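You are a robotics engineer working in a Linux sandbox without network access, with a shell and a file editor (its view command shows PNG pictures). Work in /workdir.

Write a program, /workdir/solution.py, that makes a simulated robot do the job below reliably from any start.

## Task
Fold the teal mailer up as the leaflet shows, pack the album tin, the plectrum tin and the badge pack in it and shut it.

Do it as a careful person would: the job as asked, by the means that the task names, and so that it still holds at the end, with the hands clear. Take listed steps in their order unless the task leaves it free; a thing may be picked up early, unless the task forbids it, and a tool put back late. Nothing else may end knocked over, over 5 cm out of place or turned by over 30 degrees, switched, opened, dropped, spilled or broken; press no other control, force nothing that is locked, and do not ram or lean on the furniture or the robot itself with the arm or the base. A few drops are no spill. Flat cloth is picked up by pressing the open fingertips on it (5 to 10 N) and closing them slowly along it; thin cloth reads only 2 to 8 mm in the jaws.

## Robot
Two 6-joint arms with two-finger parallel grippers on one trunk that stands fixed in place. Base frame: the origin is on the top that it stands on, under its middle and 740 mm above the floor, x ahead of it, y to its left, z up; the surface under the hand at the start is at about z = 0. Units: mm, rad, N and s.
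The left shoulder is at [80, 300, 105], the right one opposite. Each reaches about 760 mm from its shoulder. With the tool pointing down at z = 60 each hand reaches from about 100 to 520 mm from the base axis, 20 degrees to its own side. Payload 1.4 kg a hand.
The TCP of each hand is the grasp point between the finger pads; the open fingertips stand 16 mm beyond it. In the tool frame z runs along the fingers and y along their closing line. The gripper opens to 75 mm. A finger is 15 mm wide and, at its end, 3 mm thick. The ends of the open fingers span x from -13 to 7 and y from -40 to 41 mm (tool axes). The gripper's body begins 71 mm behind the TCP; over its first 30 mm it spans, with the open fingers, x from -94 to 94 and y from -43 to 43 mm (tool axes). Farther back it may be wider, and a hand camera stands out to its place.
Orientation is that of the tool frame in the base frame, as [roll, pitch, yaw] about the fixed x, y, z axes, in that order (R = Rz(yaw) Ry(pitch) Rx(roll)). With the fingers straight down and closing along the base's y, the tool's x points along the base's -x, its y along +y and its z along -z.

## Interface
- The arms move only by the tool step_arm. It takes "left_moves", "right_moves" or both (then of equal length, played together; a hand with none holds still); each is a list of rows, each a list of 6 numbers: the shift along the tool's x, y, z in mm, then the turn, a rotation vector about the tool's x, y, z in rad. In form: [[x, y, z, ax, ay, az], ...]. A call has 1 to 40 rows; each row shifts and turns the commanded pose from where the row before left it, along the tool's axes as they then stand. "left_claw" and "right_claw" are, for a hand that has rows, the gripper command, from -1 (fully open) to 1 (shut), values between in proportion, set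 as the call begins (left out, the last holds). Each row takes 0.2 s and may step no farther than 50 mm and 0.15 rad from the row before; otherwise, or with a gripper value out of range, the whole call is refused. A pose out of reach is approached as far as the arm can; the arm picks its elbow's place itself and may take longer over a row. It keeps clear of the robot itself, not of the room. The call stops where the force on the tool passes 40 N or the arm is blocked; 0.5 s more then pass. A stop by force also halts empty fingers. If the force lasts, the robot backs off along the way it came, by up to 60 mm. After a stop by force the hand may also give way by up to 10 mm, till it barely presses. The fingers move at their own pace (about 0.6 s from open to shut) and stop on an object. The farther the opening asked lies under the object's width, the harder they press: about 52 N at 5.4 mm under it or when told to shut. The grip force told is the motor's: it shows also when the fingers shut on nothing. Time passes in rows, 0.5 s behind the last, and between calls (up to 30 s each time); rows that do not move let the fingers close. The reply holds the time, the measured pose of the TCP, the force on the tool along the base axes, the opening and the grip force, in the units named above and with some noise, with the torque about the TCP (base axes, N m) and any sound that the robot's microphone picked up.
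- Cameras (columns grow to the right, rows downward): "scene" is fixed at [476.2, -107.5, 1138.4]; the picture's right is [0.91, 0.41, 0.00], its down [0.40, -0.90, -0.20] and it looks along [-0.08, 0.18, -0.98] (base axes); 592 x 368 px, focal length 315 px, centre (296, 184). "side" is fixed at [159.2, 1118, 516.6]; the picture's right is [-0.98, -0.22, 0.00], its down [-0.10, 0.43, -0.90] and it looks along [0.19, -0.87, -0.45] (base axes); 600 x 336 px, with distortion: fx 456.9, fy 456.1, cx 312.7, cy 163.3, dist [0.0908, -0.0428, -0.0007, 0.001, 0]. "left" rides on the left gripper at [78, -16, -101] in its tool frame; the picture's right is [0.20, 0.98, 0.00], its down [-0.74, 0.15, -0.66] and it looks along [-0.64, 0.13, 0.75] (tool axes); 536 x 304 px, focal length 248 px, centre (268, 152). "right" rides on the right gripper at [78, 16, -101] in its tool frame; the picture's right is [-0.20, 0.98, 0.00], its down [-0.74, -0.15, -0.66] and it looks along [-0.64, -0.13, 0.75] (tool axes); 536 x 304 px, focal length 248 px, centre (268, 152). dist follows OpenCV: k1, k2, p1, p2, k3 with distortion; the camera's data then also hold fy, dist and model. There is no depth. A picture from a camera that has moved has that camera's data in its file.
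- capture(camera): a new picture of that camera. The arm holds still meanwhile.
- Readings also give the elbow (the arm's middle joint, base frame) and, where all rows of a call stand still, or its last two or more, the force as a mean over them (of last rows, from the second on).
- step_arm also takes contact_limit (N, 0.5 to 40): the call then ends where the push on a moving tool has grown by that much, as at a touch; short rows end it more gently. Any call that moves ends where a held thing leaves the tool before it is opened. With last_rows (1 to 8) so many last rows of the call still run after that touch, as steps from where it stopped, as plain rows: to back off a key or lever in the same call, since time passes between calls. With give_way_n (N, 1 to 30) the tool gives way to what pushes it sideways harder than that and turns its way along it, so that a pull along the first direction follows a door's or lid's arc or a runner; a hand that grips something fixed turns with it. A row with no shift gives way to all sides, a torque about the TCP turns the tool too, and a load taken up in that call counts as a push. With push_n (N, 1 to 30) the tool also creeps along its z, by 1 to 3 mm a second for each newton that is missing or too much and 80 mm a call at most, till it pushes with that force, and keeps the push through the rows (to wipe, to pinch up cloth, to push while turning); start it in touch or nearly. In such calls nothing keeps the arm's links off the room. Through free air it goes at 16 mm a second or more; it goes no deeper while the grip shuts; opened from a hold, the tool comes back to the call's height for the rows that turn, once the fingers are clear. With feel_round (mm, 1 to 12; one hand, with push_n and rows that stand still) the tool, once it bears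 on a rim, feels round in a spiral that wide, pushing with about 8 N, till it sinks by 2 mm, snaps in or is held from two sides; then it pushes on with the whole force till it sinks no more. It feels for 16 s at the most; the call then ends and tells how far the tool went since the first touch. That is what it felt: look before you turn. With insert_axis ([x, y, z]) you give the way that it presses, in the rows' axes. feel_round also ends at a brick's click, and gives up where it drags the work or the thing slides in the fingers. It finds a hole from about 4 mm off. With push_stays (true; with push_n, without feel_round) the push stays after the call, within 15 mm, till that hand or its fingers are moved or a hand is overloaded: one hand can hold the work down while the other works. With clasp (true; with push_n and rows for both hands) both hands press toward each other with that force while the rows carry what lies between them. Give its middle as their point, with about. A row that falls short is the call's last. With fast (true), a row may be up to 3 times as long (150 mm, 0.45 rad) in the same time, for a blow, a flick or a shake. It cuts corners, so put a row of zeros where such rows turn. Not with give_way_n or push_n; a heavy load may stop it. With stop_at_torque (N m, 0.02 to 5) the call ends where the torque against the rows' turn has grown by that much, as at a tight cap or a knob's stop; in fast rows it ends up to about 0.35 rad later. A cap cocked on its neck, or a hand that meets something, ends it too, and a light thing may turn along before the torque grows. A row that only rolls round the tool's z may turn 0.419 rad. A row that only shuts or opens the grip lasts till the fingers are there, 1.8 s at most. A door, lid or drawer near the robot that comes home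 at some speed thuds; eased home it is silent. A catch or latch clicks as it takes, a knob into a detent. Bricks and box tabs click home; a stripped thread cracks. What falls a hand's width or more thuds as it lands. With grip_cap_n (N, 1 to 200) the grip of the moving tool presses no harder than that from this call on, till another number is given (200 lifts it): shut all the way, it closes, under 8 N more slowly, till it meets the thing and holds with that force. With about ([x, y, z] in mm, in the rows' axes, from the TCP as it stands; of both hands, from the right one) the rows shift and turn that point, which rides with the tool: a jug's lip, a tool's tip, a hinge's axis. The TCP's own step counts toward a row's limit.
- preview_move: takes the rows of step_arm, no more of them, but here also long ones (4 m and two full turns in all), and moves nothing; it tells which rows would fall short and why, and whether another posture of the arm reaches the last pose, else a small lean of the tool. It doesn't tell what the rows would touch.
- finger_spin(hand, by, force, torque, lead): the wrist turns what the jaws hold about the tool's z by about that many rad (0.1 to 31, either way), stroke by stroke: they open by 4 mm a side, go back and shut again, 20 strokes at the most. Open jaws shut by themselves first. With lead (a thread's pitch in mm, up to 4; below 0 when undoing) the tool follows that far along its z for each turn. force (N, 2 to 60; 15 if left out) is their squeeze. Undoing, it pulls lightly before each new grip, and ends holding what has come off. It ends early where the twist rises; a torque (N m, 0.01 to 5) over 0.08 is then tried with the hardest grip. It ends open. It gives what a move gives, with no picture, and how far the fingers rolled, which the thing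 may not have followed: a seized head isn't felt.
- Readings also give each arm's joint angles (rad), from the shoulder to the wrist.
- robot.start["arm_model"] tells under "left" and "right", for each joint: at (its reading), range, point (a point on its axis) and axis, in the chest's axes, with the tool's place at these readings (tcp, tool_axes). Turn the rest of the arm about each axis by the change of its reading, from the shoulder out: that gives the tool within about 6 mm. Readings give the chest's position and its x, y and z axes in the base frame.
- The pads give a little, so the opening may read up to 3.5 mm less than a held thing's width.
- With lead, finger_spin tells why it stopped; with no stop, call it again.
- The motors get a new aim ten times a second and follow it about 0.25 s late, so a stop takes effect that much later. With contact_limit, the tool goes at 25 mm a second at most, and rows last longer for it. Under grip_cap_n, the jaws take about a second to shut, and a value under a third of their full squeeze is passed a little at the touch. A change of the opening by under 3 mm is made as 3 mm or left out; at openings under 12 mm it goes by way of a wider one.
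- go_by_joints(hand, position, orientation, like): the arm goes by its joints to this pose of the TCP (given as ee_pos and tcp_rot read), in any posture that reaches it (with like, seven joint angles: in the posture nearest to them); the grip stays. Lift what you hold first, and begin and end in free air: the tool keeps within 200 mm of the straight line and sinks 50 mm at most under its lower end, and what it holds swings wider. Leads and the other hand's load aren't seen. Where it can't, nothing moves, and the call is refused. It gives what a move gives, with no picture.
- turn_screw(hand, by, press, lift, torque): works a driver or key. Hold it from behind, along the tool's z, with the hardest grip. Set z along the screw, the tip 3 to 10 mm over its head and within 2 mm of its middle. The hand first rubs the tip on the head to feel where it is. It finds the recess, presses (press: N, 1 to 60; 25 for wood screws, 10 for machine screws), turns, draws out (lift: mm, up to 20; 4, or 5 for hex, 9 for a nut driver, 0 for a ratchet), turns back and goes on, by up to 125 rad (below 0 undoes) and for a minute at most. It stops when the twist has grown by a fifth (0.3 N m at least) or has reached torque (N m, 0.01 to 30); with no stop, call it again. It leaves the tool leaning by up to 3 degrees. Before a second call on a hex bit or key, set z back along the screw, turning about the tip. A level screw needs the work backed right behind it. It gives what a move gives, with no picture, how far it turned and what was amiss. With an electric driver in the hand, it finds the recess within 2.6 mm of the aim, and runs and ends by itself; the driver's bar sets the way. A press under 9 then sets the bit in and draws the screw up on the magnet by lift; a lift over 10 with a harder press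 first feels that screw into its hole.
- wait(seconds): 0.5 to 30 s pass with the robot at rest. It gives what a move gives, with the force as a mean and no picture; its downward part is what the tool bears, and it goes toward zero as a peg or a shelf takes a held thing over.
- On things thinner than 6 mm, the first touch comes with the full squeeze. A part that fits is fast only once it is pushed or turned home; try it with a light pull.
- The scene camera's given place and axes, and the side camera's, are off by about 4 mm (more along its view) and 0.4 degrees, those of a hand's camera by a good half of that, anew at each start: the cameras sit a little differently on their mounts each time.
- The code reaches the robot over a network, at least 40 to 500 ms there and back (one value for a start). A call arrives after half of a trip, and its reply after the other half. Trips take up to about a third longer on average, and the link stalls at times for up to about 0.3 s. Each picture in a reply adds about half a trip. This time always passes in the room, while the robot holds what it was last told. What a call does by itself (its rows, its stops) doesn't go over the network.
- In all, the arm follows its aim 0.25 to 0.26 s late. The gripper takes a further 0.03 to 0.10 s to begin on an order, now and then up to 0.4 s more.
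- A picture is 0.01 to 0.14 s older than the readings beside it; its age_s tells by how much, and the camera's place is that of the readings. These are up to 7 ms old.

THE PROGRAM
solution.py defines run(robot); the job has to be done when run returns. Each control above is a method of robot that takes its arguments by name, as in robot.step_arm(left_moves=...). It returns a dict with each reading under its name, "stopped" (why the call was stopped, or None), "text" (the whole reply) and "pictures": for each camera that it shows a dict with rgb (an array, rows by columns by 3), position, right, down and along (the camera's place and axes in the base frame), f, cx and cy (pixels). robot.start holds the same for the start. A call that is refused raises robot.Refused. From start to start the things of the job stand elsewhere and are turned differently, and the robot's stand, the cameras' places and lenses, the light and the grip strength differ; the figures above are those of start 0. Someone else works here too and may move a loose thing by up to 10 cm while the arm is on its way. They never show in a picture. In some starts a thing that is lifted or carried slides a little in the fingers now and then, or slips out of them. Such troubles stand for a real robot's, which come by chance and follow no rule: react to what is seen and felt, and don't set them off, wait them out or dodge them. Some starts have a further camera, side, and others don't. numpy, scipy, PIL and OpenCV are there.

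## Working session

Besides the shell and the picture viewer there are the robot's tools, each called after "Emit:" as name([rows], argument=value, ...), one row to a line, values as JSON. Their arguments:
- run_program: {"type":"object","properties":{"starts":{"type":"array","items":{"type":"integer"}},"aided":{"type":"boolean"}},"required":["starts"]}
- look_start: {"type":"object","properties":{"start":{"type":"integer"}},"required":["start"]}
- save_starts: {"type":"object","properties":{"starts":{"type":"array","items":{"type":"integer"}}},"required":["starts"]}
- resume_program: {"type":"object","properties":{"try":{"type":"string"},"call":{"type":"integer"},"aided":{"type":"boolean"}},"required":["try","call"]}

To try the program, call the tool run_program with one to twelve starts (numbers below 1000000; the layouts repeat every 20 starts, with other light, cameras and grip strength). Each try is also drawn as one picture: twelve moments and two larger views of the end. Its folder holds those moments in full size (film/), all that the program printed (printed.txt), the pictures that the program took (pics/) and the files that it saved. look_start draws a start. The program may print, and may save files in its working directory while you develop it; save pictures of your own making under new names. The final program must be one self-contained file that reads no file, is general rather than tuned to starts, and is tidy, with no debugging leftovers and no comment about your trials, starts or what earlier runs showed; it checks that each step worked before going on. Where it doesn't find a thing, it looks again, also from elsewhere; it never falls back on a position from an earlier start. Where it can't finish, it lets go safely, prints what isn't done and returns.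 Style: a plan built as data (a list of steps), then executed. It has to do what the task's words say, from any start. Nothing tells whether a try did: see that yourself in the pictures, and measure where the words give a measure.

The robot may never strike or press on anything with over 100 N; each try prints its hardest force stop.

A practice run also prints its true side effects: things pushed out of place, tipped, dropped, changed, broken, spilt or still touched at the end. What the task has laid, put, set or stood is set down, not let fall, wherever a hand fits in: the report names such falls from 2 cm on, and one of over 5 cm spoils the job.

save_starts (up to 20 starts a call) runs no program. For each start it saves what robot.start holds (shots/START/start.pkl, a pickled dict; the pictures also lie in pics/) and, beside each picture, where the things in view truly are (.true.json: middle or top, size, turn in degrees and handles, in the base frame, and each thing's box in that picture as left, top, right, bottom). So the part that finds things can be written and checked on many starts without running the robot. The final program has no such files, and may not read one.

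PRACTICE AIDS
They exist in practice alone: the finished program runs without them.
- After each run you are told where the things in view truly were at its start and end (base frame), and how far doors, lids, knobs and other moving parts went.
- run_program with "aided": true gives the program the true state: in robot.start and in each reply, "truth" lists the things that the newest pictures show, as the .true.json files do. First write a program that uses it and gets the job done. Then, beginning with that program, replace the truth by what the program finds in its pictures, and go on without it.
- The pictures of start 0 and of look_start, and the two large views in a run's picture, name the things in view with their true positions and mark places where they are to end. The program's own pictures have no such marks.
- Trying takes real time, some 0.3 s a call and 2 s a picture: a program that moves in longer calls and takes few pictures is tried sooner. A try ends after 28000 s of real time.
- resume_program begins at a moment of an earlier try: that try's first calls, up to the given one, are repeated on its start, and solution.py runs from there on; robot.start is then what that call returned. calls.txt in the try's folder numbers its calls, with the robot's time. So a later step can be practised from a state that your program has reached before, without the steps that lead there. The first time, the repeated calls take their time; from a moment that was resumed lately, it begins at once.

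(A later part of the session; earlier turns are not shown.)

View /workdir/tmp/m93.png

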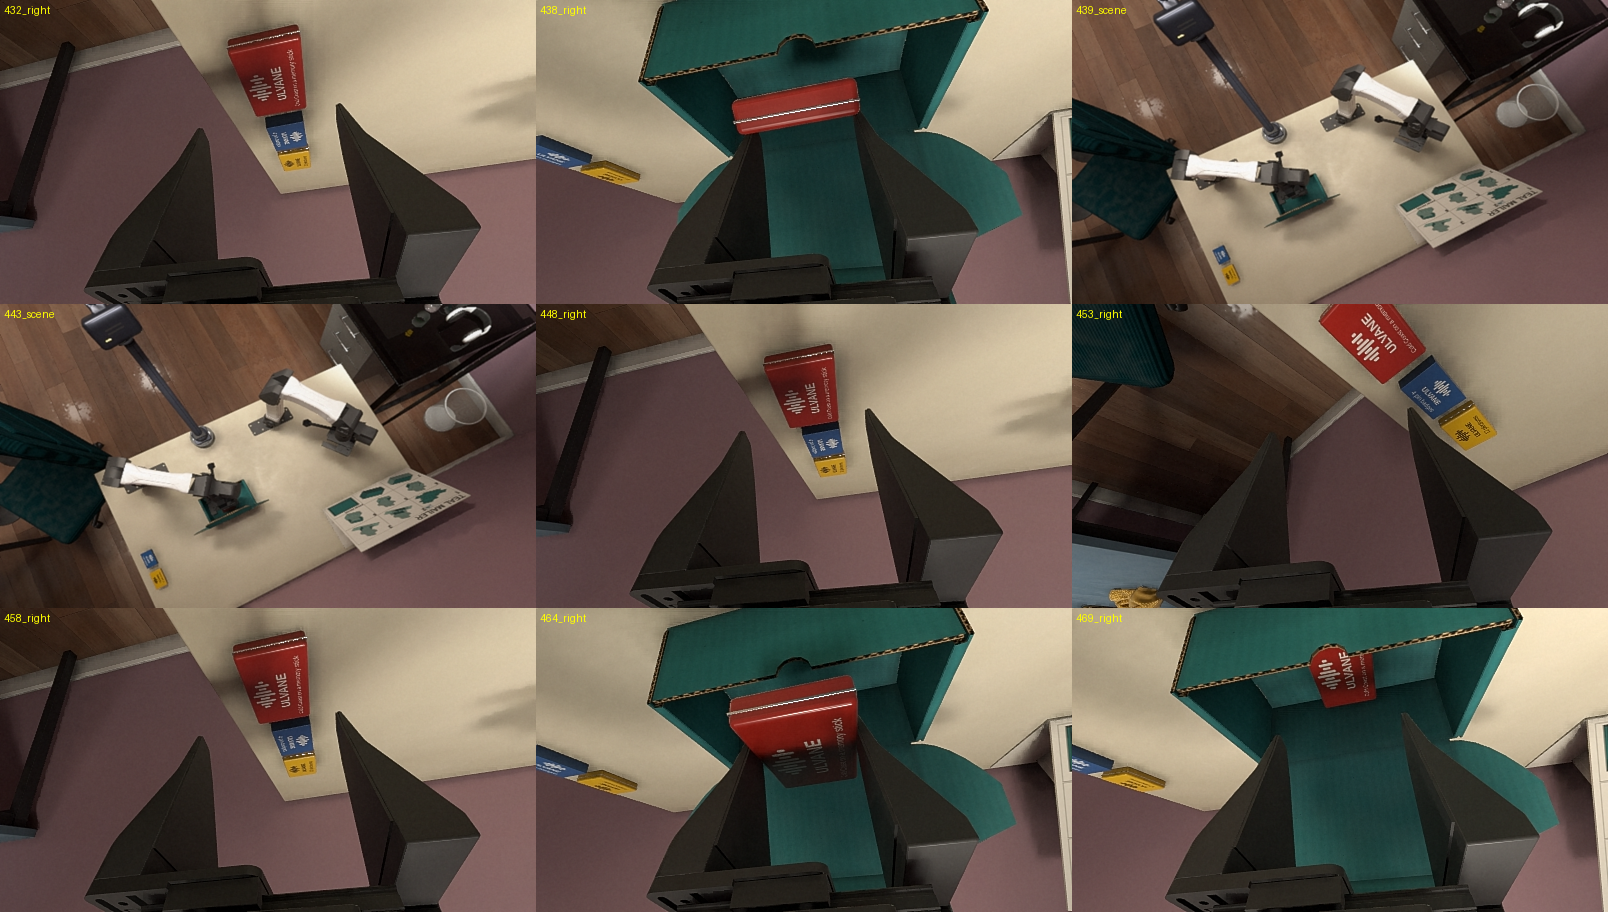

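```bash
cd /workdir
sed -n 330,620p src/f_steps.py
```

```text
def stroke(rig, clasp, turn, axes):
    """Cages the mailer between two fingertips that bear lightly on the table, and slides it."""
    (origin, R), hubs = rig.frame(), course(rig, HUB, turn)
    outside, inside = ({hand: course(rig, corner + gap * out, turn) for hand, (corner, out) in zip(HANDS, clasp)}
                       for gap in (24, 6))
    for hand in HANDS:
        rig.travel(hand, Aim(outside[hand][0] + 35 * Z, axes[hand]), 0)
    rig.inspect('left', slip=1)
    if apart(rig.frame()[0], origin) > 8:
        return

    def both(aims, **options):
        rig.move_both({hand: [Aim(place, axes[hand], TIP, push) for place, push in aims(hand)] for hand in HANDS},
                      **options)

    def caging(hand, squeeze=4):
        """Places on the table, with the push that presses, squeezes and overcomes the tip's friction.
        A finger that squeezes away from its arm's base tends to rise, so it presses harder."""
        way, steps = inside[hand] + table[hand], np.diff(inside[hand], axis=0, prepend=inside[hand][:1])
        gaps, base = map(unit, inside[OTHER[hand]] - inside[hand]), rig.hands[hand].arm.base
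        return [(place, squeeze * gap + 3 * step / max(np.linalg.norm(step), 4)
                 - (4 + 2.5 * max(gap @ unit(place - base), 0)) * Z) for place, gap, step in zip(way, gaps, steps)]
    with contextlib.suppress(Bump):
        both(lambda hand: [(outside[hand][0] - 4 * Z, TCP)], step=5)
    table = {hand: (rig.tip(hand)[2] - .5) * Z for hand in HANDS}
    with contextlib.suppress(Bump):
        both(lambda hand: [caging(hand, 0)[0], caging(hand)[0]], step=8)
        both(lambda hand: caging(hand)[1:], step=40, rest=1)
    reached = {hand: apart(inside[hand], rig.tip(hand)).argmin() for hand in HANDS}
    both(lambda hand: [(outside[hand][reached[hand]] + table[hand] + height * Z, TCP) for height in (2, 50)], step=15)
    index = max(reached.values())
    turn *= index / (len(hubs) - 1)
    rig.belief.lay(hubs[index] - rz(turn) @ R @ HUB, rig.belief.mean[5] + turn, 10)
    rig.belief.search(rig.picture('scene'), 90, 36)
    rig.inspect('right')


def slide(rig):
    """Brings the flat mailer to the workplace, its lid to the left. After a stroke that gained little
    another clasp is preferred, and a rougher fit will do."""
    clasp, failed, before = None, [], np.inf
    for _ in range(14):
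        origin, R = rig.frame()
        turn, way = wrap(-rig.belief.mean[5]), apart(origin + R @ HUB, workplace(rig))
        stuck, before = way + 3 * abs(turn) > before - 12, way + 3 * abs(turn)
        if abs(turn) < 6 + 2 * stuck and way < 16 + 8 * stuck:
            return
        failed = failed + [clasp] if way > 50 or stuck else []
        turns = {0} if way > 50 else {turn / np.ceil(max(abs(turn), 1) / most) for most in (62, 46, 31, 20)}
        clasp, turn, axes = plan_stroke(rig, turns, failed)
        try:
            stroke(rig, clasp, turn, axes)
        except Trouble as trouble:
            print(f'Sliding the mailer: {trouble}.')
            recover(rig)
    raise Trouble('the mailer does not follow the fingers')


# ---------------------------------------------------------------- front and back wall

def let_go(rig, hand):
    """Lifts a hand off the card that it holds down or pinches."""
    own = rig.hands[hand]
    if own.pinch or own.load.any():
        place, axes = rig.belief.arm(hand).pose(own.q)
        track = rig.track(hand, [Aim(place + height * Z, axes, TCP) for height in (3, 60)], 15)
        rig.make_room(hand, track[-1][0], 49)
        if own.pinch:
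            rig.grip(hand, 49)
        own.pinch = None
        rig.play({hand: track})


def hold_down(rig, hand, place, axes, force):
    let_go(rig, hand)
    rig.approach(hand, 0, (*place, 40), axes)
    rig.move(hand, [rig.at((*place, 5), axes), rig.at((*place, 3), axes, push=-force * Z)], step=10, lead=False)


def pry(rig, hand, crease, x, tilt):
    """Presses a fingertip on the edge of a flat flap and takes it up by friction, till its crease takes a set."""
    panel, force = PANELS[crease], 13
    hinge, away = panel.crease + x * X, panel.away
    edge = hinge + away * panel.length

    def go(place, push=TCP, share=0, step=10):
        rig.move(hand, [rig.at(place, leaning(-away, tilt - 4 * share, 180), push=push)], step, lead=False)
    rig.approach(hand, 0, edge + 15 * away + 35 * Z, leaning(-away, tilt, 180))
    go(edge + 15 * away - 3 * Z, -5 * Z)
    table = rig.tip(hand)[2] * Z
    go(edge + 3 * away + table, -force * away - 6 * Z)
    go(edge + 3 * away + table + 3 * Z, -force * away + Z, step=3)
    for angle in (8, 14, 20, 26, 33, 42, 50):
        along, up = away * cs(angle)[0] + Z * cs(angle)[1], Z * cs(angle)[0] - away * cs(angle)[1]
        go(hinge + along * panel.length + 3 * away + table, up * (1.5 + .08 * angle) - force * along, angle / 40, 4)
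        if apart(rig.local(rig.tip(hand)), hinge) < panel.length - 17:
            break
    height = rig.tip(hand)[2] + 3
    go(edge + 22 * away + height * Z, step=15)
    rig.belief.expect({crease: 12})
    rig.inspect(hand, {crease: (-2, 30)})


def start_crease(rig, hand, crease, x):
    for tilt in (-3, 2, -7, -3):
        if rig.angle(crease) < 8.5:
            pry(rig, hand, crease, x, tilt)
    require(rig.angle(crease) >= 8.5, f'the edge of the {crease} does not come up')


def lift_tuck(rig):
    """Raises the far edge of the tuck flap a little, so that a finger can get under the lid."""
    if rig.angle('tuck') < 8.5:
        hold_down(rig, 'right', (0, 196), leaning(Y, 35, -170), 17)
        start_crease(rig, 'left', 'tuck', 0)
        let_go(rig, 'right')


def behind(rig, crease, x, axes, angle, radius, force):
    """The fingertip behind a wall that stands at this angle, pushing it on."""
    panel = PANELS[crease]
    along, up = panel.away * cs(angle)[0] + Z * cs(angle)[1], Z * cs(angle)[0] - panel.away * cs(angle)[1]
    return rig.at(panel.crease + x * X + 1.5 * Z + along * radius - 4 * up, axes, push=up * force)


def fold_front(rig):
    """Folds the front wall well past upright, since it springs back."""
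    hold_down(rig, 'left', (-25, 28), leaning(-Y, 25, 170), 19)
    start_crease(rig, 'right', 'front', -25)
    axes = leaning(Y, 45, 180)
    for force in (19, 23, 26):
        rig.approach('right', 0, (-25, -155, 25), axes)
        rig.move('right', [rig.at((-25, -145, 4), axes), rig.at((-25, -119, 4), axes)], step=10)
        arc = [behind(rig, 'front', -25, axes, angle, 58, 4) for angle in (25, 40, 55, 70, 85, 100, 115, 130, 140)]
        rig.move('right', arc, lead=False)
        press = [behind(rig, 'front', -25, axes, *each) for each in ((150, 58, 10), (160, 58, force))]
        rig.move('right', press, 6, lead=False)
        rig.move('right', [rig.at((-25, y, z), axes) for y, z in ((-30, 45), (-70, 75), (-125, 105))])
        rig.belief.expect({'front': 80})
        rig.inspect('right', {'front': (0, 105)}, also={f'{hand} front ear': (-55, 10) for hand in HANDS})
        if rig.angle('front') > 72:
            rig.go_home('right')
            return let_go(rig, 'left')
        start_crease(rig, 'right', 'front', -25)
    raise Trouble('the front wall does not stay up')


def fold_back(rig):
    """Carries lid and back wall over on one finger, and presses the crease till the wall stays upright.
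    The finger goes in under the lid first and slides outward as it rises, so that only the wall's crease gives."""
    if rig.angle('back') < 8:
        lift_tuck(rig)
    x = np.interp(rig.frame()[0][0], [315, 345], [-18, -48])      # so that the right wrist clears the trunk
    hold_down(rig, 'right', (x - 112, 15), leaning(X, 25, -90), 18)
    axes = leaning(-Y, 50, 180)
    entry = rz(np.interp(rig.far, [590, 640], [14, 0])) @ axes      # so that the left wrist clears the leaflet

    def push(steps, step):
        rig.move('left', [behind(rig, 'back', x, axes, *each) for each in steps], step, lead=False)
    for force in (27, 30, 32):
        if rig.angle('back') < 50:
            rig.approach('left', 0, (x, 340, 35), entry)
            rig.move('left', [rig.at((x, y, z), entry) for y, z in ((330, 4), (295, 4), (232, 9))], step=12)
            push([(angle, 170 + angle / 8, 1.3) for angle in (8, 16, 25, 35, 45, 55, 65, 80, 100)], 20)
            push([(angle, radius, 240 / radius) for angle, radius in ((95, 150), (92, 100), (90, 60))], 20)
        else:
            rig.approach('left', 0, (x, 150, 55), axes)
        push([(angle, 58, 4) for angle in (90, 105, 120, 130, 140)], 15)
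        push([(150, 58, 12), (155, 58, 20), (150, 58, 8), (155, 58, 20), (158, 58, force - 4)], 8)
        push([(155, 58, 10), (160, 58, force - 4), (162, 58, force)], 8)
        rig.move('left', [rig.at((x, y, z), axes) for y, z in ((30, 42), (75, 62), (160, 85))])
        rig.belief.expect({'back': 90, 'left back ear': -25, 'right back ear': -25})
        ears = {f'{hand} back ear': (-55, 10) for hand in HANDS}
        rig.inspect('left', {'back': (0, 108)}, also={'lid': (-15, 100)} | ears)
        if rig.angle('back') > 88:
            rig.go_home('left')
            return let_go(rig, 'right')
    raise Trouble('the back wall does not stay upright')


# ---------------------------------------------------------------- holding the box by its front wall

def pinch_front(rig, hand, x, camera, forward):
    let_go(rig, hand)

    def grasp(radius):
        angle = rig.angle('front')
        place = x, -59 - radius * cs(angle)[0], 1.5 + radius * cs(angle)[1]
        return place, rx(90 - angle) @ upright(camera, forward), TCP
    rig.approach(hand, 49, *grasp(118))
    rig.move(hand, [rig.at(*grasp(100)), rig.at(*grasp(58))])
    rig.grip(hand, 0)
    require(1 < rig.width(hand) < 8, 'the front wall is not between the fingers')
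    rig.hands[hand].pinch = (x, camera)
    rig.belief.loosen(3)


def hold_front(rig, hand):
    """Has this hand, and only this one, hold the front wall at its own side."""
    let_go(rig, OTHER[hand])
    grasp = (55 * SIDE[hand], 90 - 90 * SIDE[hand])
    if rig.hands[hand].pinch != grasp:
        pinch_front(rig, hand, *grasp, 30)


def swing(rig, hand, point, axis, angle):
    """Turns the hand about an axis given in the mailer's frame."""
    place, axes = rig.belief.arm(hand).pose(rig.hands[hand].q)
    pivot = rig.at(point, np.eye(3))
    turn = turned(pivot.axes @ axis * np.radians(angle))
    rig.move(hand, [Aim(pivot.place + turn @ (place - pivot.place), turn @ axes, TCP)], step=6, rest=1)


def carry(rig, hand, goal, yaw):
    """Drags the box by its front wall."""
    rig.go_home(OTHER[hand])
    (origin, _), turn = rig.frame(), wrap(yaw - rig.belief.mean[5])
    place, axes = rig.belief.arm(hand).pose(rig.hands[hand].q)
    aims = [Aim(origin + (goal - origin) * f + rz(turn * f) @ (place - origin) + 2 * Z, rz(turn * f) @ axes, TCP)
            for f in np.linspace(0, 1, max(2, int(abs(turn) / 6), int(apart(goal, origin) / 15)) + 1)]
    rig.move(hand, aims + [raised(aims[-1], -2)], step=30, rest=1)
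    rig.belief.lay(goal, yaw, 6)
    rig.inspect(OTHER[hand], also={'front': (55, 100), 'back': (60, 105)})


def turn_box(rig, slack=1):
    """Turns the box so that its front is toward the robot and a hand can work at each side, clear of the leaflet."""
    goal = vec(320, np.interp(rig.far, [600, 680], [-42, -20]), 0)
    for _ in range(4):
        yaw = wrap(rig.belief.mean[5])
        if abs(yaw + 90) < 3 + 2 * slack and apart(rig.frame()[0], goal) < 12 * slack:
            return
        if yaw > -40:
            pinch_front(rig, 'right', -20, 180, 10)
            carry(rig, 'right', vec(320, -30, 0), -55)
        else:
            hold_front(rig, 'right')
            carry(rig, 'right', goal, -90)
    raise Trouble('the box does not turn with the hand')


# ---------------------------------------------------------------- ears and side walls

# Fingertip paths at the right side (x, y, z, down, back, roll); they are mirrored for the left.
EAR_PATHS = {
    'back ear': ([(185, 115, 65, 40, 12, -20), (122, 105, 26, 40, 12, -20), (133, 52, 24, 40, 12, -20),
                  (120, 29, 24, 40, 12, -20), (95, 22, 27, 40, 24, -20), (73, 33, 29, 40, 36, -20),
                  (62, 47, 28, 40, 36, -20), (58, 57, 26, 40, 36, -20), (56, 64, 25, 40, 36, -20)],
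                 [(62, 25, 45, 40, 36, -20), (80, 10, 95, 40, 30, -20), (150, 0, 110, 40, 20, -20)]),
    'front ear': ([(160, -112, 70, 40, -15, 80), (122, -102, 40, 40, -15, 80), (133, -54, 36, 40, -15, 80),
                   (120, -31, 36, 40, -15, 80), (95, -22, 37, 40, -15, 80), (73, -28, 37, 40, -15, 80),
                   (62, -41, 36, 40, -24, 80), (58, -52, 36, 40, -24, 80), (56, -60, 36, 40, -24, 80)],
                  [(62, -25, 50, 40, -20, 80), (80, -10, 100, 40, -15, 80), (150, 0, 110, 40, -15, 80)])}
LATCHED = {'outer': 90, 'top': 80, 'inner': 99, 'front ear': 90, 'back ear': 90}      # a finished side's creases


def sweep_finger(rig, hand, path):
    there, back = ([((SIDE[hand] * x, y, z), inward(hand, *angles)) for x, y, z, *angles in leg] for leg in path)
    rig.approach(hand, 0, *there[0])
    rig.move(hand, [rig.at(*pose) for pose in there], step=12, rest=1)
    rig.move(hand, [rig.at(*pose) for pose in back])


def fold_ear(rig, hand, ear):
    """Sweeps an ear round until it lies against its own wall; it springs back to about a right angle.
    A loose back wall is first tilted back, so that the lid's weight keeps it from following its ear."""
    crease = f'{hand} {ear}'
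    for enough in (78, 78, 72):
        if rig.angle(crease) < enough:
            hold_front(rig, OTHER[hand])
            if ear == 'back ear' and rig.angle('back') > 80 and not rig.belief.fast:
                nudge_back(rig, hand, 70)
            sweep_finger(rig, hand, EAR_PATHS[ear])
            rig.belief.expect({crease: 83})
            rig.inspect(hand, {crease: (-50, 110)}, also={'back': (55, 105)})
    require(rig.angle(crease) >= 72, f'the {crease} does not stay in')


def square_up(rig, hand):
    """Sets front and back wall just short of upright: the side wall has to pass over their ears, but between
    the two of them and in front of the wing."""
    holder, best = OTHER[hand], 86.5
    hold_front(rig, holder)
    for _ in range(6):
        rig.inspect(hand, {'front': (60, 100), 'back': (55, 105)})
        if abs(rig.angle('front') - best) > 2.5:
            swing(rig, holder, (0, -59, 1.5), X, rig.angle('front') - best)
            rig.belief.expect({'front': best})
        elif abs(rig.angle('back') - best) > 2.7:
```

```bash
cd /workdir && sed -n 620,870p src/f_steps.py; grep -n -i -E "start [0-9]|trial run|earlier run|debug|TODO|open\(|imwrite|truth|pickle|import dev|sleep" solution.py
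```

```text
        elif abs(rig.angle('back') - best) > 2.7:
            nudge_back(rig, hand, best)
        else:
            return


def nudge_back(rig, hand, angle):
    """Tilts the back wall to this angle by pushing on the wing, from behind or from the front."""
    def on_wing(back):
        R, t = rig.belief.mailer().folded({'back': back}).frames[hand + ' wing']
        return rig.local(R @ (SIDE[hand] * 128, 198, 0) + t)[1:]
    (y0, z0), (y1, z1) = on_wing(rig.angle('back')), on_wing(angle)
    way, slant0, slant1 = (1, 20, 10) if angle > rig.angle('back') else (-1, 35, 35)
    there = [(x, y0 + 26 * way, z0, 35, slant0, 0) for x in (190, 130)] + [(128, y1 + 6 * way, z1, 35, slant1, 0)]
    sweep_finger(rig, hand, (there, [(x, y1 + 34 * way, z1, 35, slant1, 0) for x in (128, 200)]))
    rig.belief.expect({'back': angle})


def roll_wall(rig, hand):
    """Raises a side wall and rolls it over the ears and down inside, with the open hand astride it."""
    side, holder = SIDE[hand], OTHER[hand]

    def pose(x, z, tilt, opening=0, forward=10, push=(0, 0)):
        """For the outer fingertip."""
        axes = ry(side * tilt) @ upright(-90, forward)
        return (side * x, -12, z), axes, (0, side * opening / 2, 16), (side * push[0], 0, push[1])

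    def go(poses, step=12, **options):
        rig.move(hand, [rig.at(*each) for each in poses], step, **options)

    def under(angle):
        return 98.3 + 128 * cs(angle)[0] + 4 * cs(angle)[1], 1.5 + 128 * cs(angle)[1] - 4 * cs(angle)[0]

    def over(angle):
        return 95 - 52 * cs(angle)[1] + 4 * cs(angle)[0], 74.5 + 52 * cs(angle)[0] + 4 * cs(angle)[1]
    rig.approach(hand, 0, *pose(275, 45, 55))
    go([pose(272, 12, 55)])
    swing(rig, holder, (-side * 98, 0, 0), Y, -side * 7)
    go([pose(228, 12, 55), pose(*under(12), 55)])
    swing(rig, holder, (-side * 98, 0, 0), Y, side * 7)
    go([pose(*under(angle), 55) for angle in (22, 35)])
    go([pose(*under(35), 55, OPEN)], opening=OPEN)
    go([pose(*under(angle), 45, OPEN) for angle in (50, 65, 80, 90, 98)], 14)
    go([pose(*over(angle), tilt, OPEN, 28, -2 * np.array(cs(angle)))
        for angle, tilt in ((30, 38), (50, 28), (70, 18), (90, 8))])
    go([pose(x, z, 0, OPEN, 28, (1, -3)) for x, z in ((44, 65), (45, 52), (49, 38), (56, 25))], 10)


def latch(rig, hand):
    """Pinches the rolled wall flat, then draws it down with a light grip until both tabs click into the floor.
    By turns, the grip is eased under a steady push, and the push is raised under a fresh, light grip."""
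    def go(z, force=0, step=10, **options):
        rig.move(hand, [rig.at((SIDE[hand] * 95, -12, z), upright(-90, 28), push=-force * Z)], step, **options)
    own = rig.hands[hand]
    own.clicks, own.pinch = 0, 'side wall'
    for count in range(6):
        go(32, opening=0, cap=35 if count else 200, rest=4)
        if count % 2:
            rig.grip(hand, 15)
            rig.grip(hand, 0, cap=8, rows=6)
        for force, cap in ((16, 8), (24, 8), (28, 8)) if count % 2 else ((22, 30), (22, 20), (22, 13), (22, 8)):
            if own.clicks < 2 and rig.tip(hand)[2] > 12:
                go(27, force, 5, cap=cap, rest=2, lead=False)
        place, axes = rig.belief.arm(hand).pose(own.read_joints(rig.readings))
        rig.move(hand, [Aim(place + 3 * Z, axes, TCP)], step=10)
        if own.clicks >= 2:
            break
        rig.grip(hand, 15)
        go(32)
    rig.grip(hand, 38, rows=4)
    own.pinch = None
    go(105, step=20)


def fold_side(rig, hand):
    if rig.hands[hand].clicks < 2:
        turn_box(rig, 2)
        for ear in EAR_PATHS:
            fold_ear(rig, hand, ear)
        square_up(rig, hand)
        roll_wall(rig, hand)
        latch(rig, hand)
    latched = {f'{hand} {crease}': angle for crease, angle in LATCHED.items()}
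    rig.belief.expect(latched, 1)
    if rig.hands[hand].clicks < 2:
        rig.inspect(hand, also={f'{hand} outer': (0, 100), f'{hand} top': (0, 95), f'{hand} inner': (0, 105)})
        raise Trouble(f'the tabs of the {hand} wall did not click')
    rig.belief.fast += latched
    rig.inspect(hand)
    let_go(rig, OTHER[hand])


# ---------------------------------------------------------------- the lid

HANDLE = (-58, 61, 130), inward('left', 15, 0, 90)      # where the left hand pinches the upright lid and its wing
BOX_TOP = 76


def lid_crease(rig):
    back = rig.angle('back')
    return vec(0, 60.5 + 72.8 * cs(back)[0], 1.5 + 72.8 * cs(back)[1])


def lid_lean(rig):
    return rig.angle('lid') + rig.angle('back') - 90


def on_lid(rig, lean, place, axes, point=TIP, push=TCP):
    """An aim given for the lid standing upright, as it is when the lid leans that far forward."""
    return rig.at(lid_crease(rig) + rx(lean) @ (vec(*place) - (0, 60.5, 74.3)), rx(lean) @ axes, point, push)


def fold_left_wing(rig):
    """Folds the left wing flat on the lid with the open hand, and keeps the two pinched as a handle."""
    turn_box(rig, 2)
    hold_front(rig, 'right')
    (_, _, z), axes = HANDLE
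    finger = (0, -OPEN / 2 * np.sign(axes[1, 1]), 16)

    def at_wing(angle, radius=48):
        return rig.at((-87 - radius * cs(angle)[0], 64 - radius * cs(angle)[1], z), axes, finger)
    rig.approach('left', OPEN, (-178, 95, z), inward('left', 28, 15, 90), finger)
    rig.move('left', [at_wing(-28, 52)] + [at_wing(angle) for angle in (0, 20, 45, 70, 90, 110, 125, 135)], step=14)
    rig.move('left', [on_lid(rig, 0, *HANDLE)], step=30, opening=0, rest=4)
    if not 3.5 < rig.width('left') < 9:
        rig.grip('left', OPEN)
        raise Trouble('the lid and its wing are not between the fingers')
    rig.hands['left'].pinch = 'wing'
    rig.belief.expect({'left wing': 172, 'lid': 90 - rig.angle('back')})
    let_go(rig, 'right')


def fold_right_wing(rig):
    """Pushes the right wing in and holds it there while the left hand lowers the lid far enough to catch it."""
    def at_wing(angle, lean=0, radius=46):
        place = (87 + radius * cs(angle)[0] + 4 * cs(angle)[1], 64 - radius * cs(angle)[1] + 4 * cs(angle)[0], 134)
        return on_lid(rig, lean, place, rx(-lean) @ inward('right', 30, np.interp(angle, [-25, 90], [0, 15]), 70))

    def handle(lean):
        return on_lid(rig, lean, *HANDLE)
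    if lid_lean(rig) > 10:
        tilt_lid(rig, 0, {'left': TCP})
    rig.approach('right', 0, (178, 92, 134), inward('right', 30, 15, 70))
    rig.move('right', [at_wing(-28, 0, 52)] + [at_wing(angle) for angle in (0, 20, 45, 70, 90, 112)], step=14)
    leans = range(5, 41, 5)
    rig.move_both({'left': [handle(lean) for lean in leans], 'right': [at_wing(112, lean) for lean in leans]}, step=25)
    last = at_wing(112, 40)
    away = last._replace(place=last.place + rig.frame()[1] @ (70, -10, 25))
    rig.move_both({'left': [handle(45)], 'right': [away]}, step=20)
    rig.belief.expect({'right wing': 90, 'lid': 135 - rig.angle('back')})
    rig.inspect('right', {'lid': (20, 65)}, also={'tuck': (-5, 100), 'right wing': (-10, 115)})
    require(rig.angle('right wing') > 75, 'the right wing is not inside the box')


def tilt_lid(rig, lean, pushes):
    """Turns the hands that hold the lid about its crease, each with its push."""
    pivot, tracks = rig.at(lid_crease(rig), np.eye(3)), {}
    turns = [turned(pivot.axes @ X * np.radians(angle)) for angle in np.linspace(0, lean - lid_lean(rig), 6)[1:]]
    for hand, push in pushes.items():
        place, axes = rig.belief.arm(hand).pose(rig.hands[hand].q)
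        aims = [Aim(pivot.place + T @ (place - pivot.place), T @ axes, TCP, push) for T in turns]
        tracks[hand] = rig.track(hand, aims, 30)
    rig.play(tracks, rest=1)
    rig.belief.expect({'lid': lean + 90 - rig.angle('back')})


def bend_tuck(rig, narrowest):
    """Bends the tuck flap under with one finger of the right hand, and then squeezes it toward the lid."""
    R, lean = rig.frame()[1], lid_lean(rig)
    finger = vec(0, -OPEN / 2 * np.sign(upright(0)[1, 1]), 16)

    def on_tuck(bend, radius):
        c, s = cs(bend)
        return on_lid(rig, lean, (25, 60.5 - radius * s + 2 * c, 189.3 + radius * c + 2 * s), np.eye(3)).place

    def pushing(bend, force):
        slope = lean + bend
        axes = rx(np.interp(slope, [50, 125], [15, 0])) @ upright(0, np.interp(slope, [50, 125], [45, 35]))
        return Aim(on_tuck(bend, 54), R @ axes, finger, R @ vec(0, -cs(slope)[0], -cs(slope)[1]) * force)

    def astride(bend):
        low, high = on_tuck(bend, 48), on_lid(rig, lean, (25, 62.5, 141.3), np.eye(3)).place
        _, y, z = (high - low) @ R
        return Aim((low + high) / 2, R @ rx(np.degrees(np.arctan2(z, y))) @ upright(0, 35), TIP, -3 * Z)
    rig.travel('right', rig.at((25, -48, 222), rx(15) @ upright(0, 48), finger), OPEN)
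    rig.move('right', [pushing(-5, 0)] + [pushing(bend, 4.5) for bend in (10, 30, 50, 65, 82)], step=14)
    for bend, opening in zip((90, 100, 110, 120, 128), np.linspace(71, narrowest, 5)):
        rig.move('right', [astride(bend)], 8, opening=opening, rest=1)


def tuck_in(rig):
    """Both hands lower the lid, the right one with the tuck flap bent under. It lets the flap spring out
    when its edge is behind the front wall but still above the packed things."""
    require(rig.hands['left'].pinch == 'wing', 'the left hand has lost the lid')
    for narrowest in (39, 35, 31, 31):
        if lid_lean(rig) > 50:
            tilt_lid(rig, 43, {'left': TCP})
            rig.inspect('right', {'lid': (20, 65)}, also={'tuck': (20, 115)})
        bend_tuck(rig, narrowest)
        tilt_lid(rig, 63, {'left': TCP, 'right': -3 * Z})
        place, axes = rig.belief.arm('right').pose(rig.hands['right'].q)
        rig.move('right', [Aim(place + 5 * Z, axes, TCP)], opening=62, rest=3)
        rig.move('right', [Aim(place + rig.frame()[1] @ (32, -14, 52), axes @ ry(19), TCP)], step=20)
        tilt_lid(rig, 67, {'left': TCP})
        rig.belief.expect({'tuck': 105})
        rig.inspect('right', {'lid': (40, 72)}, 10, also={'tuck': (20, 120)})
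        if lid_lean(rig) > 61 and rig.angle('tuck') > 84 and 'tuck' not in rig.belief.misfits():
            return
    raise Trouble('the tuck flap does not go in behind the front wall')


def shut_lid(rig):
    """The right hand takes the lid over from the left one, and presses it home: the finger feels how far it goes."""
    axes = inward('right', 52, 10, 90)

    def on_top(lean, force=0, above=0):
        return on_lid(rig, lean, (45, 62.5 + above, 162), rx(-lean) @ axes, TIP, -force * Z)
    for force in (16, 22, 27):
        lean = lid_lean(rig)
        rig.travel('right', on_top(lean, above=35), 0)
        rig.move('right', [on_top(lean + 2, 3)], step=10)
        if rig.hands['left'].pinch:
            R, (place, held) = rig.frame()[1] @ rx(lean), rig.belief.arm('left').pose(rig.hands['left'].q)
            rig.move('left', [Aim(place + R @ (0, 4, 0), held, TCP)], opening=24, rest=3)
            rig.move('left', [Aim(place + R @ (-58, 6, 0), turned(R @ Y * .2) @ held, TCP)])
            rig.hands['left'].pinch = None
            rig.belief.expect({'left wing': 100})
            rig.go_home('left')
        press = [on_top(*each) for each in ((max(lean, 78), 5), (88, 6), (90, 11), (90, force))]
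        rig.move('right', press, step=8, rest=1)
        home = rig.tip('right')[2] < BOX_TOP + 1
        rig.move('right', [on_top(90), on_top(90, above=35), rig.at((140, -20, 150), axes)], step=10)
        rig.belief.expect({'lid': 180 - rig.angle('back'), 'tuck': 89}, 3)
        rig.inspect('right', {'lid': (20, 95)})
        if home and lid_lean(rig) > 81 and 'lid' not in rig.belief.misfits():
            return
    raise Trouble('the lid does not stay shut')


def clear_hands(rig):
    for hand in HANDS:
        let_go(rig, hand)
        rig.go_home(hand)
```

Emit:
run_program(starts=[104,105,106,107,108,109,110,111,112,113,114,115])

```text
start 104: the program ran to its end; ended at 1028 s after 521 calls; force stops 0; side effects: none; picture: runs/075_start104/film.png
truly, at the start (base frame, mm): teal mailer middle [173.0, 106.0, 2.0], turned -122.0 degrees; album tin middle [178.0, -232.0, 8.0], turned -84.0 degrees; teal mailer inside top [177.0, 104.0, 3.0], turned -122.0 degrees; plectrum tin middle [440.0, -322.0, 8.0], turned 26.0 degrees; badge pack middle [312.0, -217.0, 8.0], turned 167.0 degrees; teal mailer left inner wall middle [286.0, 288.0, 2.0], turned to 0.0 degrees (shut 90.0, open 0.0); teal mailer left wall top middle [265.0, 255.0, 2.0], turned to 0.0 degrees (shut 90.0, open 0.0); teal mailer left back ear middle [317.0, 160.0, 2.0], turned to 0.0 degrees (shut 90.0, open 0.0); teal mailer left outer wall middle [244.0, 221.0, 2.0], turned to -0.0 degrees (shut 90.0, open 0.0); teal mailer left lid wing middle [394.0, 104.0, 2.0], turned to 0.0 degrees (shut 90.0, open 0.0); teal mailer right lid wing middle [274.0, -91.0, 2.0], turned to 0.0 degrees (shut 90.0, open 0.0); teal mailer left front ear middle [157.0, 259.0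, 2.0], turned to -0.0 degrees (shut 90.0, open 0.0); teal mailer tuck flap middle [411.0, -41.0, 2.0], turned to -0.0 degrees (shut 90.0, open 0.0); teal mailer back wall middle [255.0, 56.0, 2.0], turned to -0.0 degrees (shut 90.0, open 0.0); mailer leaflet middle [629.0, 505.0, 133.0], turned -90.0 degrees; teal mailer lid middle [334.0, 6.0, 2.0], turned to -0.0 degrees (shut 90.0, open 0.0)
truly, at the end (base frame, mm): teal mailer middle [333.0, -33.0, 2.0], turned -88.0 degrees; album tin middle [341.0, -35.0, 11.0], turned -178.0 degrees; teal mailer inside top [337.0, -32.0, 3.0], turned -88.0 degrees; plectrum tin middle [343.0, -34.0, 27.0], turned 2.0 degrees; badge pack middle [340.0, -34.0, 43.0], turned -178.0 degrees; teal mailer right wall top middle [336.0, -128.0, 75.0], turned to 79.8 degrees (shut 90.0, open 0.0); teal mailer right front ear middle [303.0, -129.0, 37.0], turned to 89.5 degrees (shut 90.0, open 0.0); teal mailer right outer wall middle [336.0, -131.0, 38.0], turned to 89.7 degrees (shut 90.0, open 0.0); teal mailer right inner wall middle [336.0, -124.0, 40.0], turned to 99.5 degrees (shut 90.0, open 0.0); teal mailer right lid wing middle [337.0, -120.0, 45.0], turned to 89.2 degrees (shut 90.0, open 0.0); teal mailer right back ear middle [368.0, -127.0, 36.0], turned to 89.5 degrees (shut 90.0, open 0.0); mailer leaflet middle [629.0, 505.0, 133.0], turned -90.0 degrees; teal mailer left wall top middle [329.0, 63.0, 75.0], turned to 81.0 degrees (shut 90.0, open 0.0); teal mailer left outer wall middle [329.0, 66.0, 38.0], turned to 89.7 degrees (shut 90.0, open 0.0); teal mailer left front ear middle [296.0, 61.0, 37.0], turned to 89.5 degrees (shut 90.0, open 0.0); teal mailer left inner wall middle [329.0, 59.0, 40.0], turned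 to 98.3 degrees (shut 90.0, open 0.0)
truly, parts that move: teal mailer left inner wall turns from 90 (shut) to 0 (open) degrees: 0 at the start, 0 to 105.8 on the way, 98.3 at the end; teal mailer left wall top turns from 90 (shut) to 0 (open) degrees: 0 at the start, 0 to 98.3 on the way, 81 at the end; teal mailer left back ear turns from 90 (shut) to 0 (open) degrees: 0 at the start, -36.3 to 172 on the way, 89.5 at the end; teal mailer left outer wall turns from 90 (shut) to 0 (open) degrees: -0 at the start, -0.1 to 90.3 on the way, 89.7 at the end; teal mailer left lid wing turns from 90 (shut) to 0 (open) degrees: 0 at the start, -0.6 to 172 on the way, 103.2 at the end; teal mailer right lid wing turns from 90 (shut) to 0 (open) degrees: 0 at the start, 0 to 106 on the way, 89.2 at the end; teal mailer left front ear turns from 90 (shut) to 0 (open) degrees: -0 at the start, -36.2 to 161.1 on the way, 89.5 at the end; teal mailer tuck flap turns from 90 (shut) to 0 (open) degrees: -0 at the start, -0 to 139.5 on the way, 88.4 at the end
Trying to pack the album tin: there is no room for the right hand.
The mailer is folded, packed and shut.

start 105: the program ran to its end; ended at 955 s after 478 calls; force stops 1, the hardest at 40 N; side effects: none; picture: runs/075_start105/film.png
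truly, at the start (base frame, mm): teal mailer middle [342.0, 38.0, 2.0], turned -79.0 degrees; album tin middle [323.0, -285.0, 8.0], turned -149.0 degrees; teal mailer inside top [346.0, 39.0, 3.0], turned -79.0 degrees; plectrum tin middle [446.0, -351.0, 8.0], turned 43.0 degrees; badge pack middle [560.0, -186.0, 8.0], turned -127.0 degrees; teal mailer left inner wall middle [300.0, 248.0, 2.0], turned to 0.0 degrees (shut 90.0, open 0.0); teal mailer left back ear middle [410.0, 176.0, 2.0], turned to 0.0 degrees (shut 90.0, open 0.0); teal mailer left wall top middle [308.0, 210.0, 2.0], turned to 0.0 degrees (shut 90.0, open 0.0); teal mailer right inner wall middle [385.0, -172.0, 2.0], turned to 0.0 degrees (shut 90.0, open 0.0); teal mailer left outer wall middle [315.0, 171.0, 2.0], turned to -0.0 degrees (shut 90.0, open 0.0); teal mailer left lid wing middle [505.0, 188.0, 2.0], turned to 0.0 degrees (shut 90.0, open 0.0); teal mailer right wall top middle [377.0, -133.0, 2.0], turned to 0.0 degrees (shut 90.0, open 0.0); teal mailer right outer wall middle [369.0, -94.0, 2.0], turned to -0.0 degrees (shut 90.0, open 0.0); teal mailer left front ear middle [226.0, 139.0, 2.0], turned to -0.0 degrees (shut 90.0, open 0.0); teal mailer right front ear middle [274.0, -99.0, 2.0], turned to -0.0 degrees (shut 90.0, open 0.0); teal mailer back wall middle [436.0, 57.0, 2.0], turned to -0.0 degrees (shut 90.0, open 0.0)
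truly, at the end (base frame, mm): teal mailer middle [312.0, -22.0, 2.0], turned -89.0 degrees; album tin middle [321.0, -21.0, 11.0], turned -179.0 degrees; teal mailer inside top [316.0, -22.0, 3.0], turned -89.0 degrees; plectrum tin middle [319.0, -22.0, 27.0], turned 1.0 degrees; badge pack middle [321.0, -22.0, 43.0], turned -179.0 degrees; teal mailer right wall top middle [314.0, -117.0, 75.0], turned to 80.2 degrees (shut 90.0, open 0.0); teal mailer right front ear middle [281.0, -117.0, 37.0], turned to 89.5 degrees (shut 90.0, open 0.0); teal mailer right outer wall middle [314.0, -120.0, 38.0], turned to 89.7 degrees (shut 90.0, open 0.0); teal mailer right inner wall middle [314.0, -113.0, 40.0], turned to 99.1 degrees (shut 90.0, open 0.0); teal mailer right lid wing middle [315.0, -109.0, 45.0], turned to 89.2 degrees (shut 90.0, open 0.0); teal mailer right back ear middle [345.0, -116.0, 36.0], turned to 89.5 degrees (shut 90.0, open 0.0); mailer leaflet middle [629.0, 505.0, 133.0], turned -90.0 degrees; teal mailer left wall top middle [311.0, 73.0, 75.0], turned to 80.2 degrees (shut 90.0, open 0.0); teal mailer left outer wall middle [311.0, 77.0, 38.0], turned to 89.7 degrees (shut 90.0, open 0.0); teal mailer left front ear middle [278.0, 73.0, 37.0], turned to 89.5 degrees (shut 90.0, open 0.0); teal mailer left inner wall middle [311.0, 70.0, 40.0], turned to 99.1 degrees (shut 90.0, open 0.0)
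truly, parts that move: teal mailer left inner wall turns from 90 (shut) to 0 (open) degrees: 0 at the start, -0.1 to 109.4 on the way, 99.1 at the end; teal mailer left back ear turns from 90 (shut) to 0 (open) degrees: 0 at the start, -35.4 to 171.9 on the way, 89.5 at the end; teal mailer left wall top turns from 90 (shut) to 0 (open) degrees: 0 at the start, 0 to 98.2 on the way, 80.2 at the end; teal mailer right inner wall turns from 90 (shut) to 0 (open) degrees: 0 at the start, 0 to 111.3 on the way, 99.1 at the end; teal mailer left outer wall turns from 90 (shut) to 0 (open) degrees: -0 at the start, -0.1 to 90.3 on the way, 89.7 at the end; teal mailer left lid wing turns from 90 (shut) to 0 (open) degrees: 0 at the start, -0.8 to 172 on the way, 103.1 at the end; teal mailer right wall top turns from 90 (shut) to 0 (open) degrees: 0 at the start, 0 to 94.2 on the way, 80.2 at the end; teal mailer right outer wall turns from 90 (shut) to 0 (open) degrees: -0 at the start, -0 to 90.3 on the way, 89.7 at the end
Trying to fold up the back wall: stopped in row 6 (left hand): the force on the tool passed its limit at 40 N (the readings are from after the stop); the commanded pose is now the measured one.
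The mailer is folded, packed and shut.

start 106: the program ran to its end; ended at 850 s after 471 calls; force stops 0; side effects: none; picture: runs/075_start106/film.png
truly, at the start (base frame, mm): teal mailer middle [372.0, 46.0, 2.0], turned 86.0 degrees; album tin middle [336.0, -316.0, 8.0], turned -13.0 degrees; teal mailer inside top [368.0, 46.0, 3.0], turned 86.0 degrees; plectrum tin middle [110.0, -139.0, 8.0], turned -116.0 degrees; badge pack middle [555.0, -98.0, 8.0], turned 98.0 degrees; teal mailer right inner wall middle [388.0, 260.0, 2.0], turned to 0.0 degrees (shut 90.0, open 0.0); teal mailer right wall top middle [385.0, 220.0, 2.0], turned to 0.0 degrees (shut 90.0, open 0.0); teal mailer right outer wall middle [382.0, 181.0, 2.0], turned to -0.0 degrees (shut 90.0, open 0.0); teal mailer left inner wall middle [355.0, -167.0, 2.0], turned to 0.0 degrees (shut 90.0, open 0.0); teal mailer right front ear middle [475.0, 160.0, 2.0], turned to -0.0 degrees (shut 90.0, open 0.0); teal mailer right back ear middle [287.0, 174.0, 2.0], turned to 0.0 degrees (shut 90.0, open 0.0); teal mailer left wall top middle [358.0, -128.0, 2.0], turned to 0.0 degrees (shut 90.0, open 0.0); teal mailer left outer wall middle [361.0, -88.0, 2.0], turned to -0.0 degrees (shut 90.0, open 0.0); teal mailer left front ear middle [456.0, -82.0, 2.0], turned to -0.0 degrees (shut 90.0, open 0.0); teal mailer right lid wing middle [192.0, 175.0, 2.0], turned to 0.0 degrees (shut 90.0, open 0.0); teal mailer left back ear middle [269.0, -68.0, 2.0], turned to 0.0 degrees (shut 90.0, open 0.0)
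truly, at the end (base frame, mm): teal mailer middle [324.0, -22.0, 2.0], turned -89.0 degrees; album tin middle [332.0, -24.0, 11.0], turned 1.0 degrees; teal mailer inside top [328.0, -22.0, 3.0], turned -89.0 degrees; plectrum tin middle [335.0, -24.0, 27.0], turned -179.0 degrees; badge pack middle [344.0, -23.0, 43.0], turned 2.0 degrees; teal mailer right lid wing middle [387.0, -135.0, 132.0], turned to 1.0 degrees (shut 90.0, open 0.0); teal mailer right wall top middle [325.0, -117.0, 75.0], turned to 80.2 degrees (shut 90.0, open 0.0); teal mailer right front ear middle [292.0, -117.0, 37.0], turned to 89.5 degrees (shut 90.0, open 0.0); teal mailer right outer wall middle [325.0, -120.0, 38.0], turned to 89.7 degrees (shut 90.0, open 0.0); teal mailer right inner wall middle [325.0, -113.0, 40.0], turned to 99.2 degrees (shut 90.0, open 0.0); teal mailer right back ear middle [358.0, -116.0, 37.0], turned to 89.5 degrees (shut 90.0, open 0.0); mailer leaflet middle [629.0, 505.0, 133.0], turned -90.0 degrees; teal mailer left lid wing middle [385.0, 93.0, 132.0], turned to -0.5 degrees (shut 90.0, open 0.0); teal mailer left wall top middle [322.0, 73.0, 75.0], turned to 80.4 degrees (shut 90.0, open 0.0); teal mailer left outer wall middle [322.0, 77.0, 38.0], turned to 89.7 degrees (shut 90.0, open 0.0); teal mailer left front ear middle [289.0, 73.0, 37.0], turned to 89.5 degrees (shut 90.0, open 0.0)
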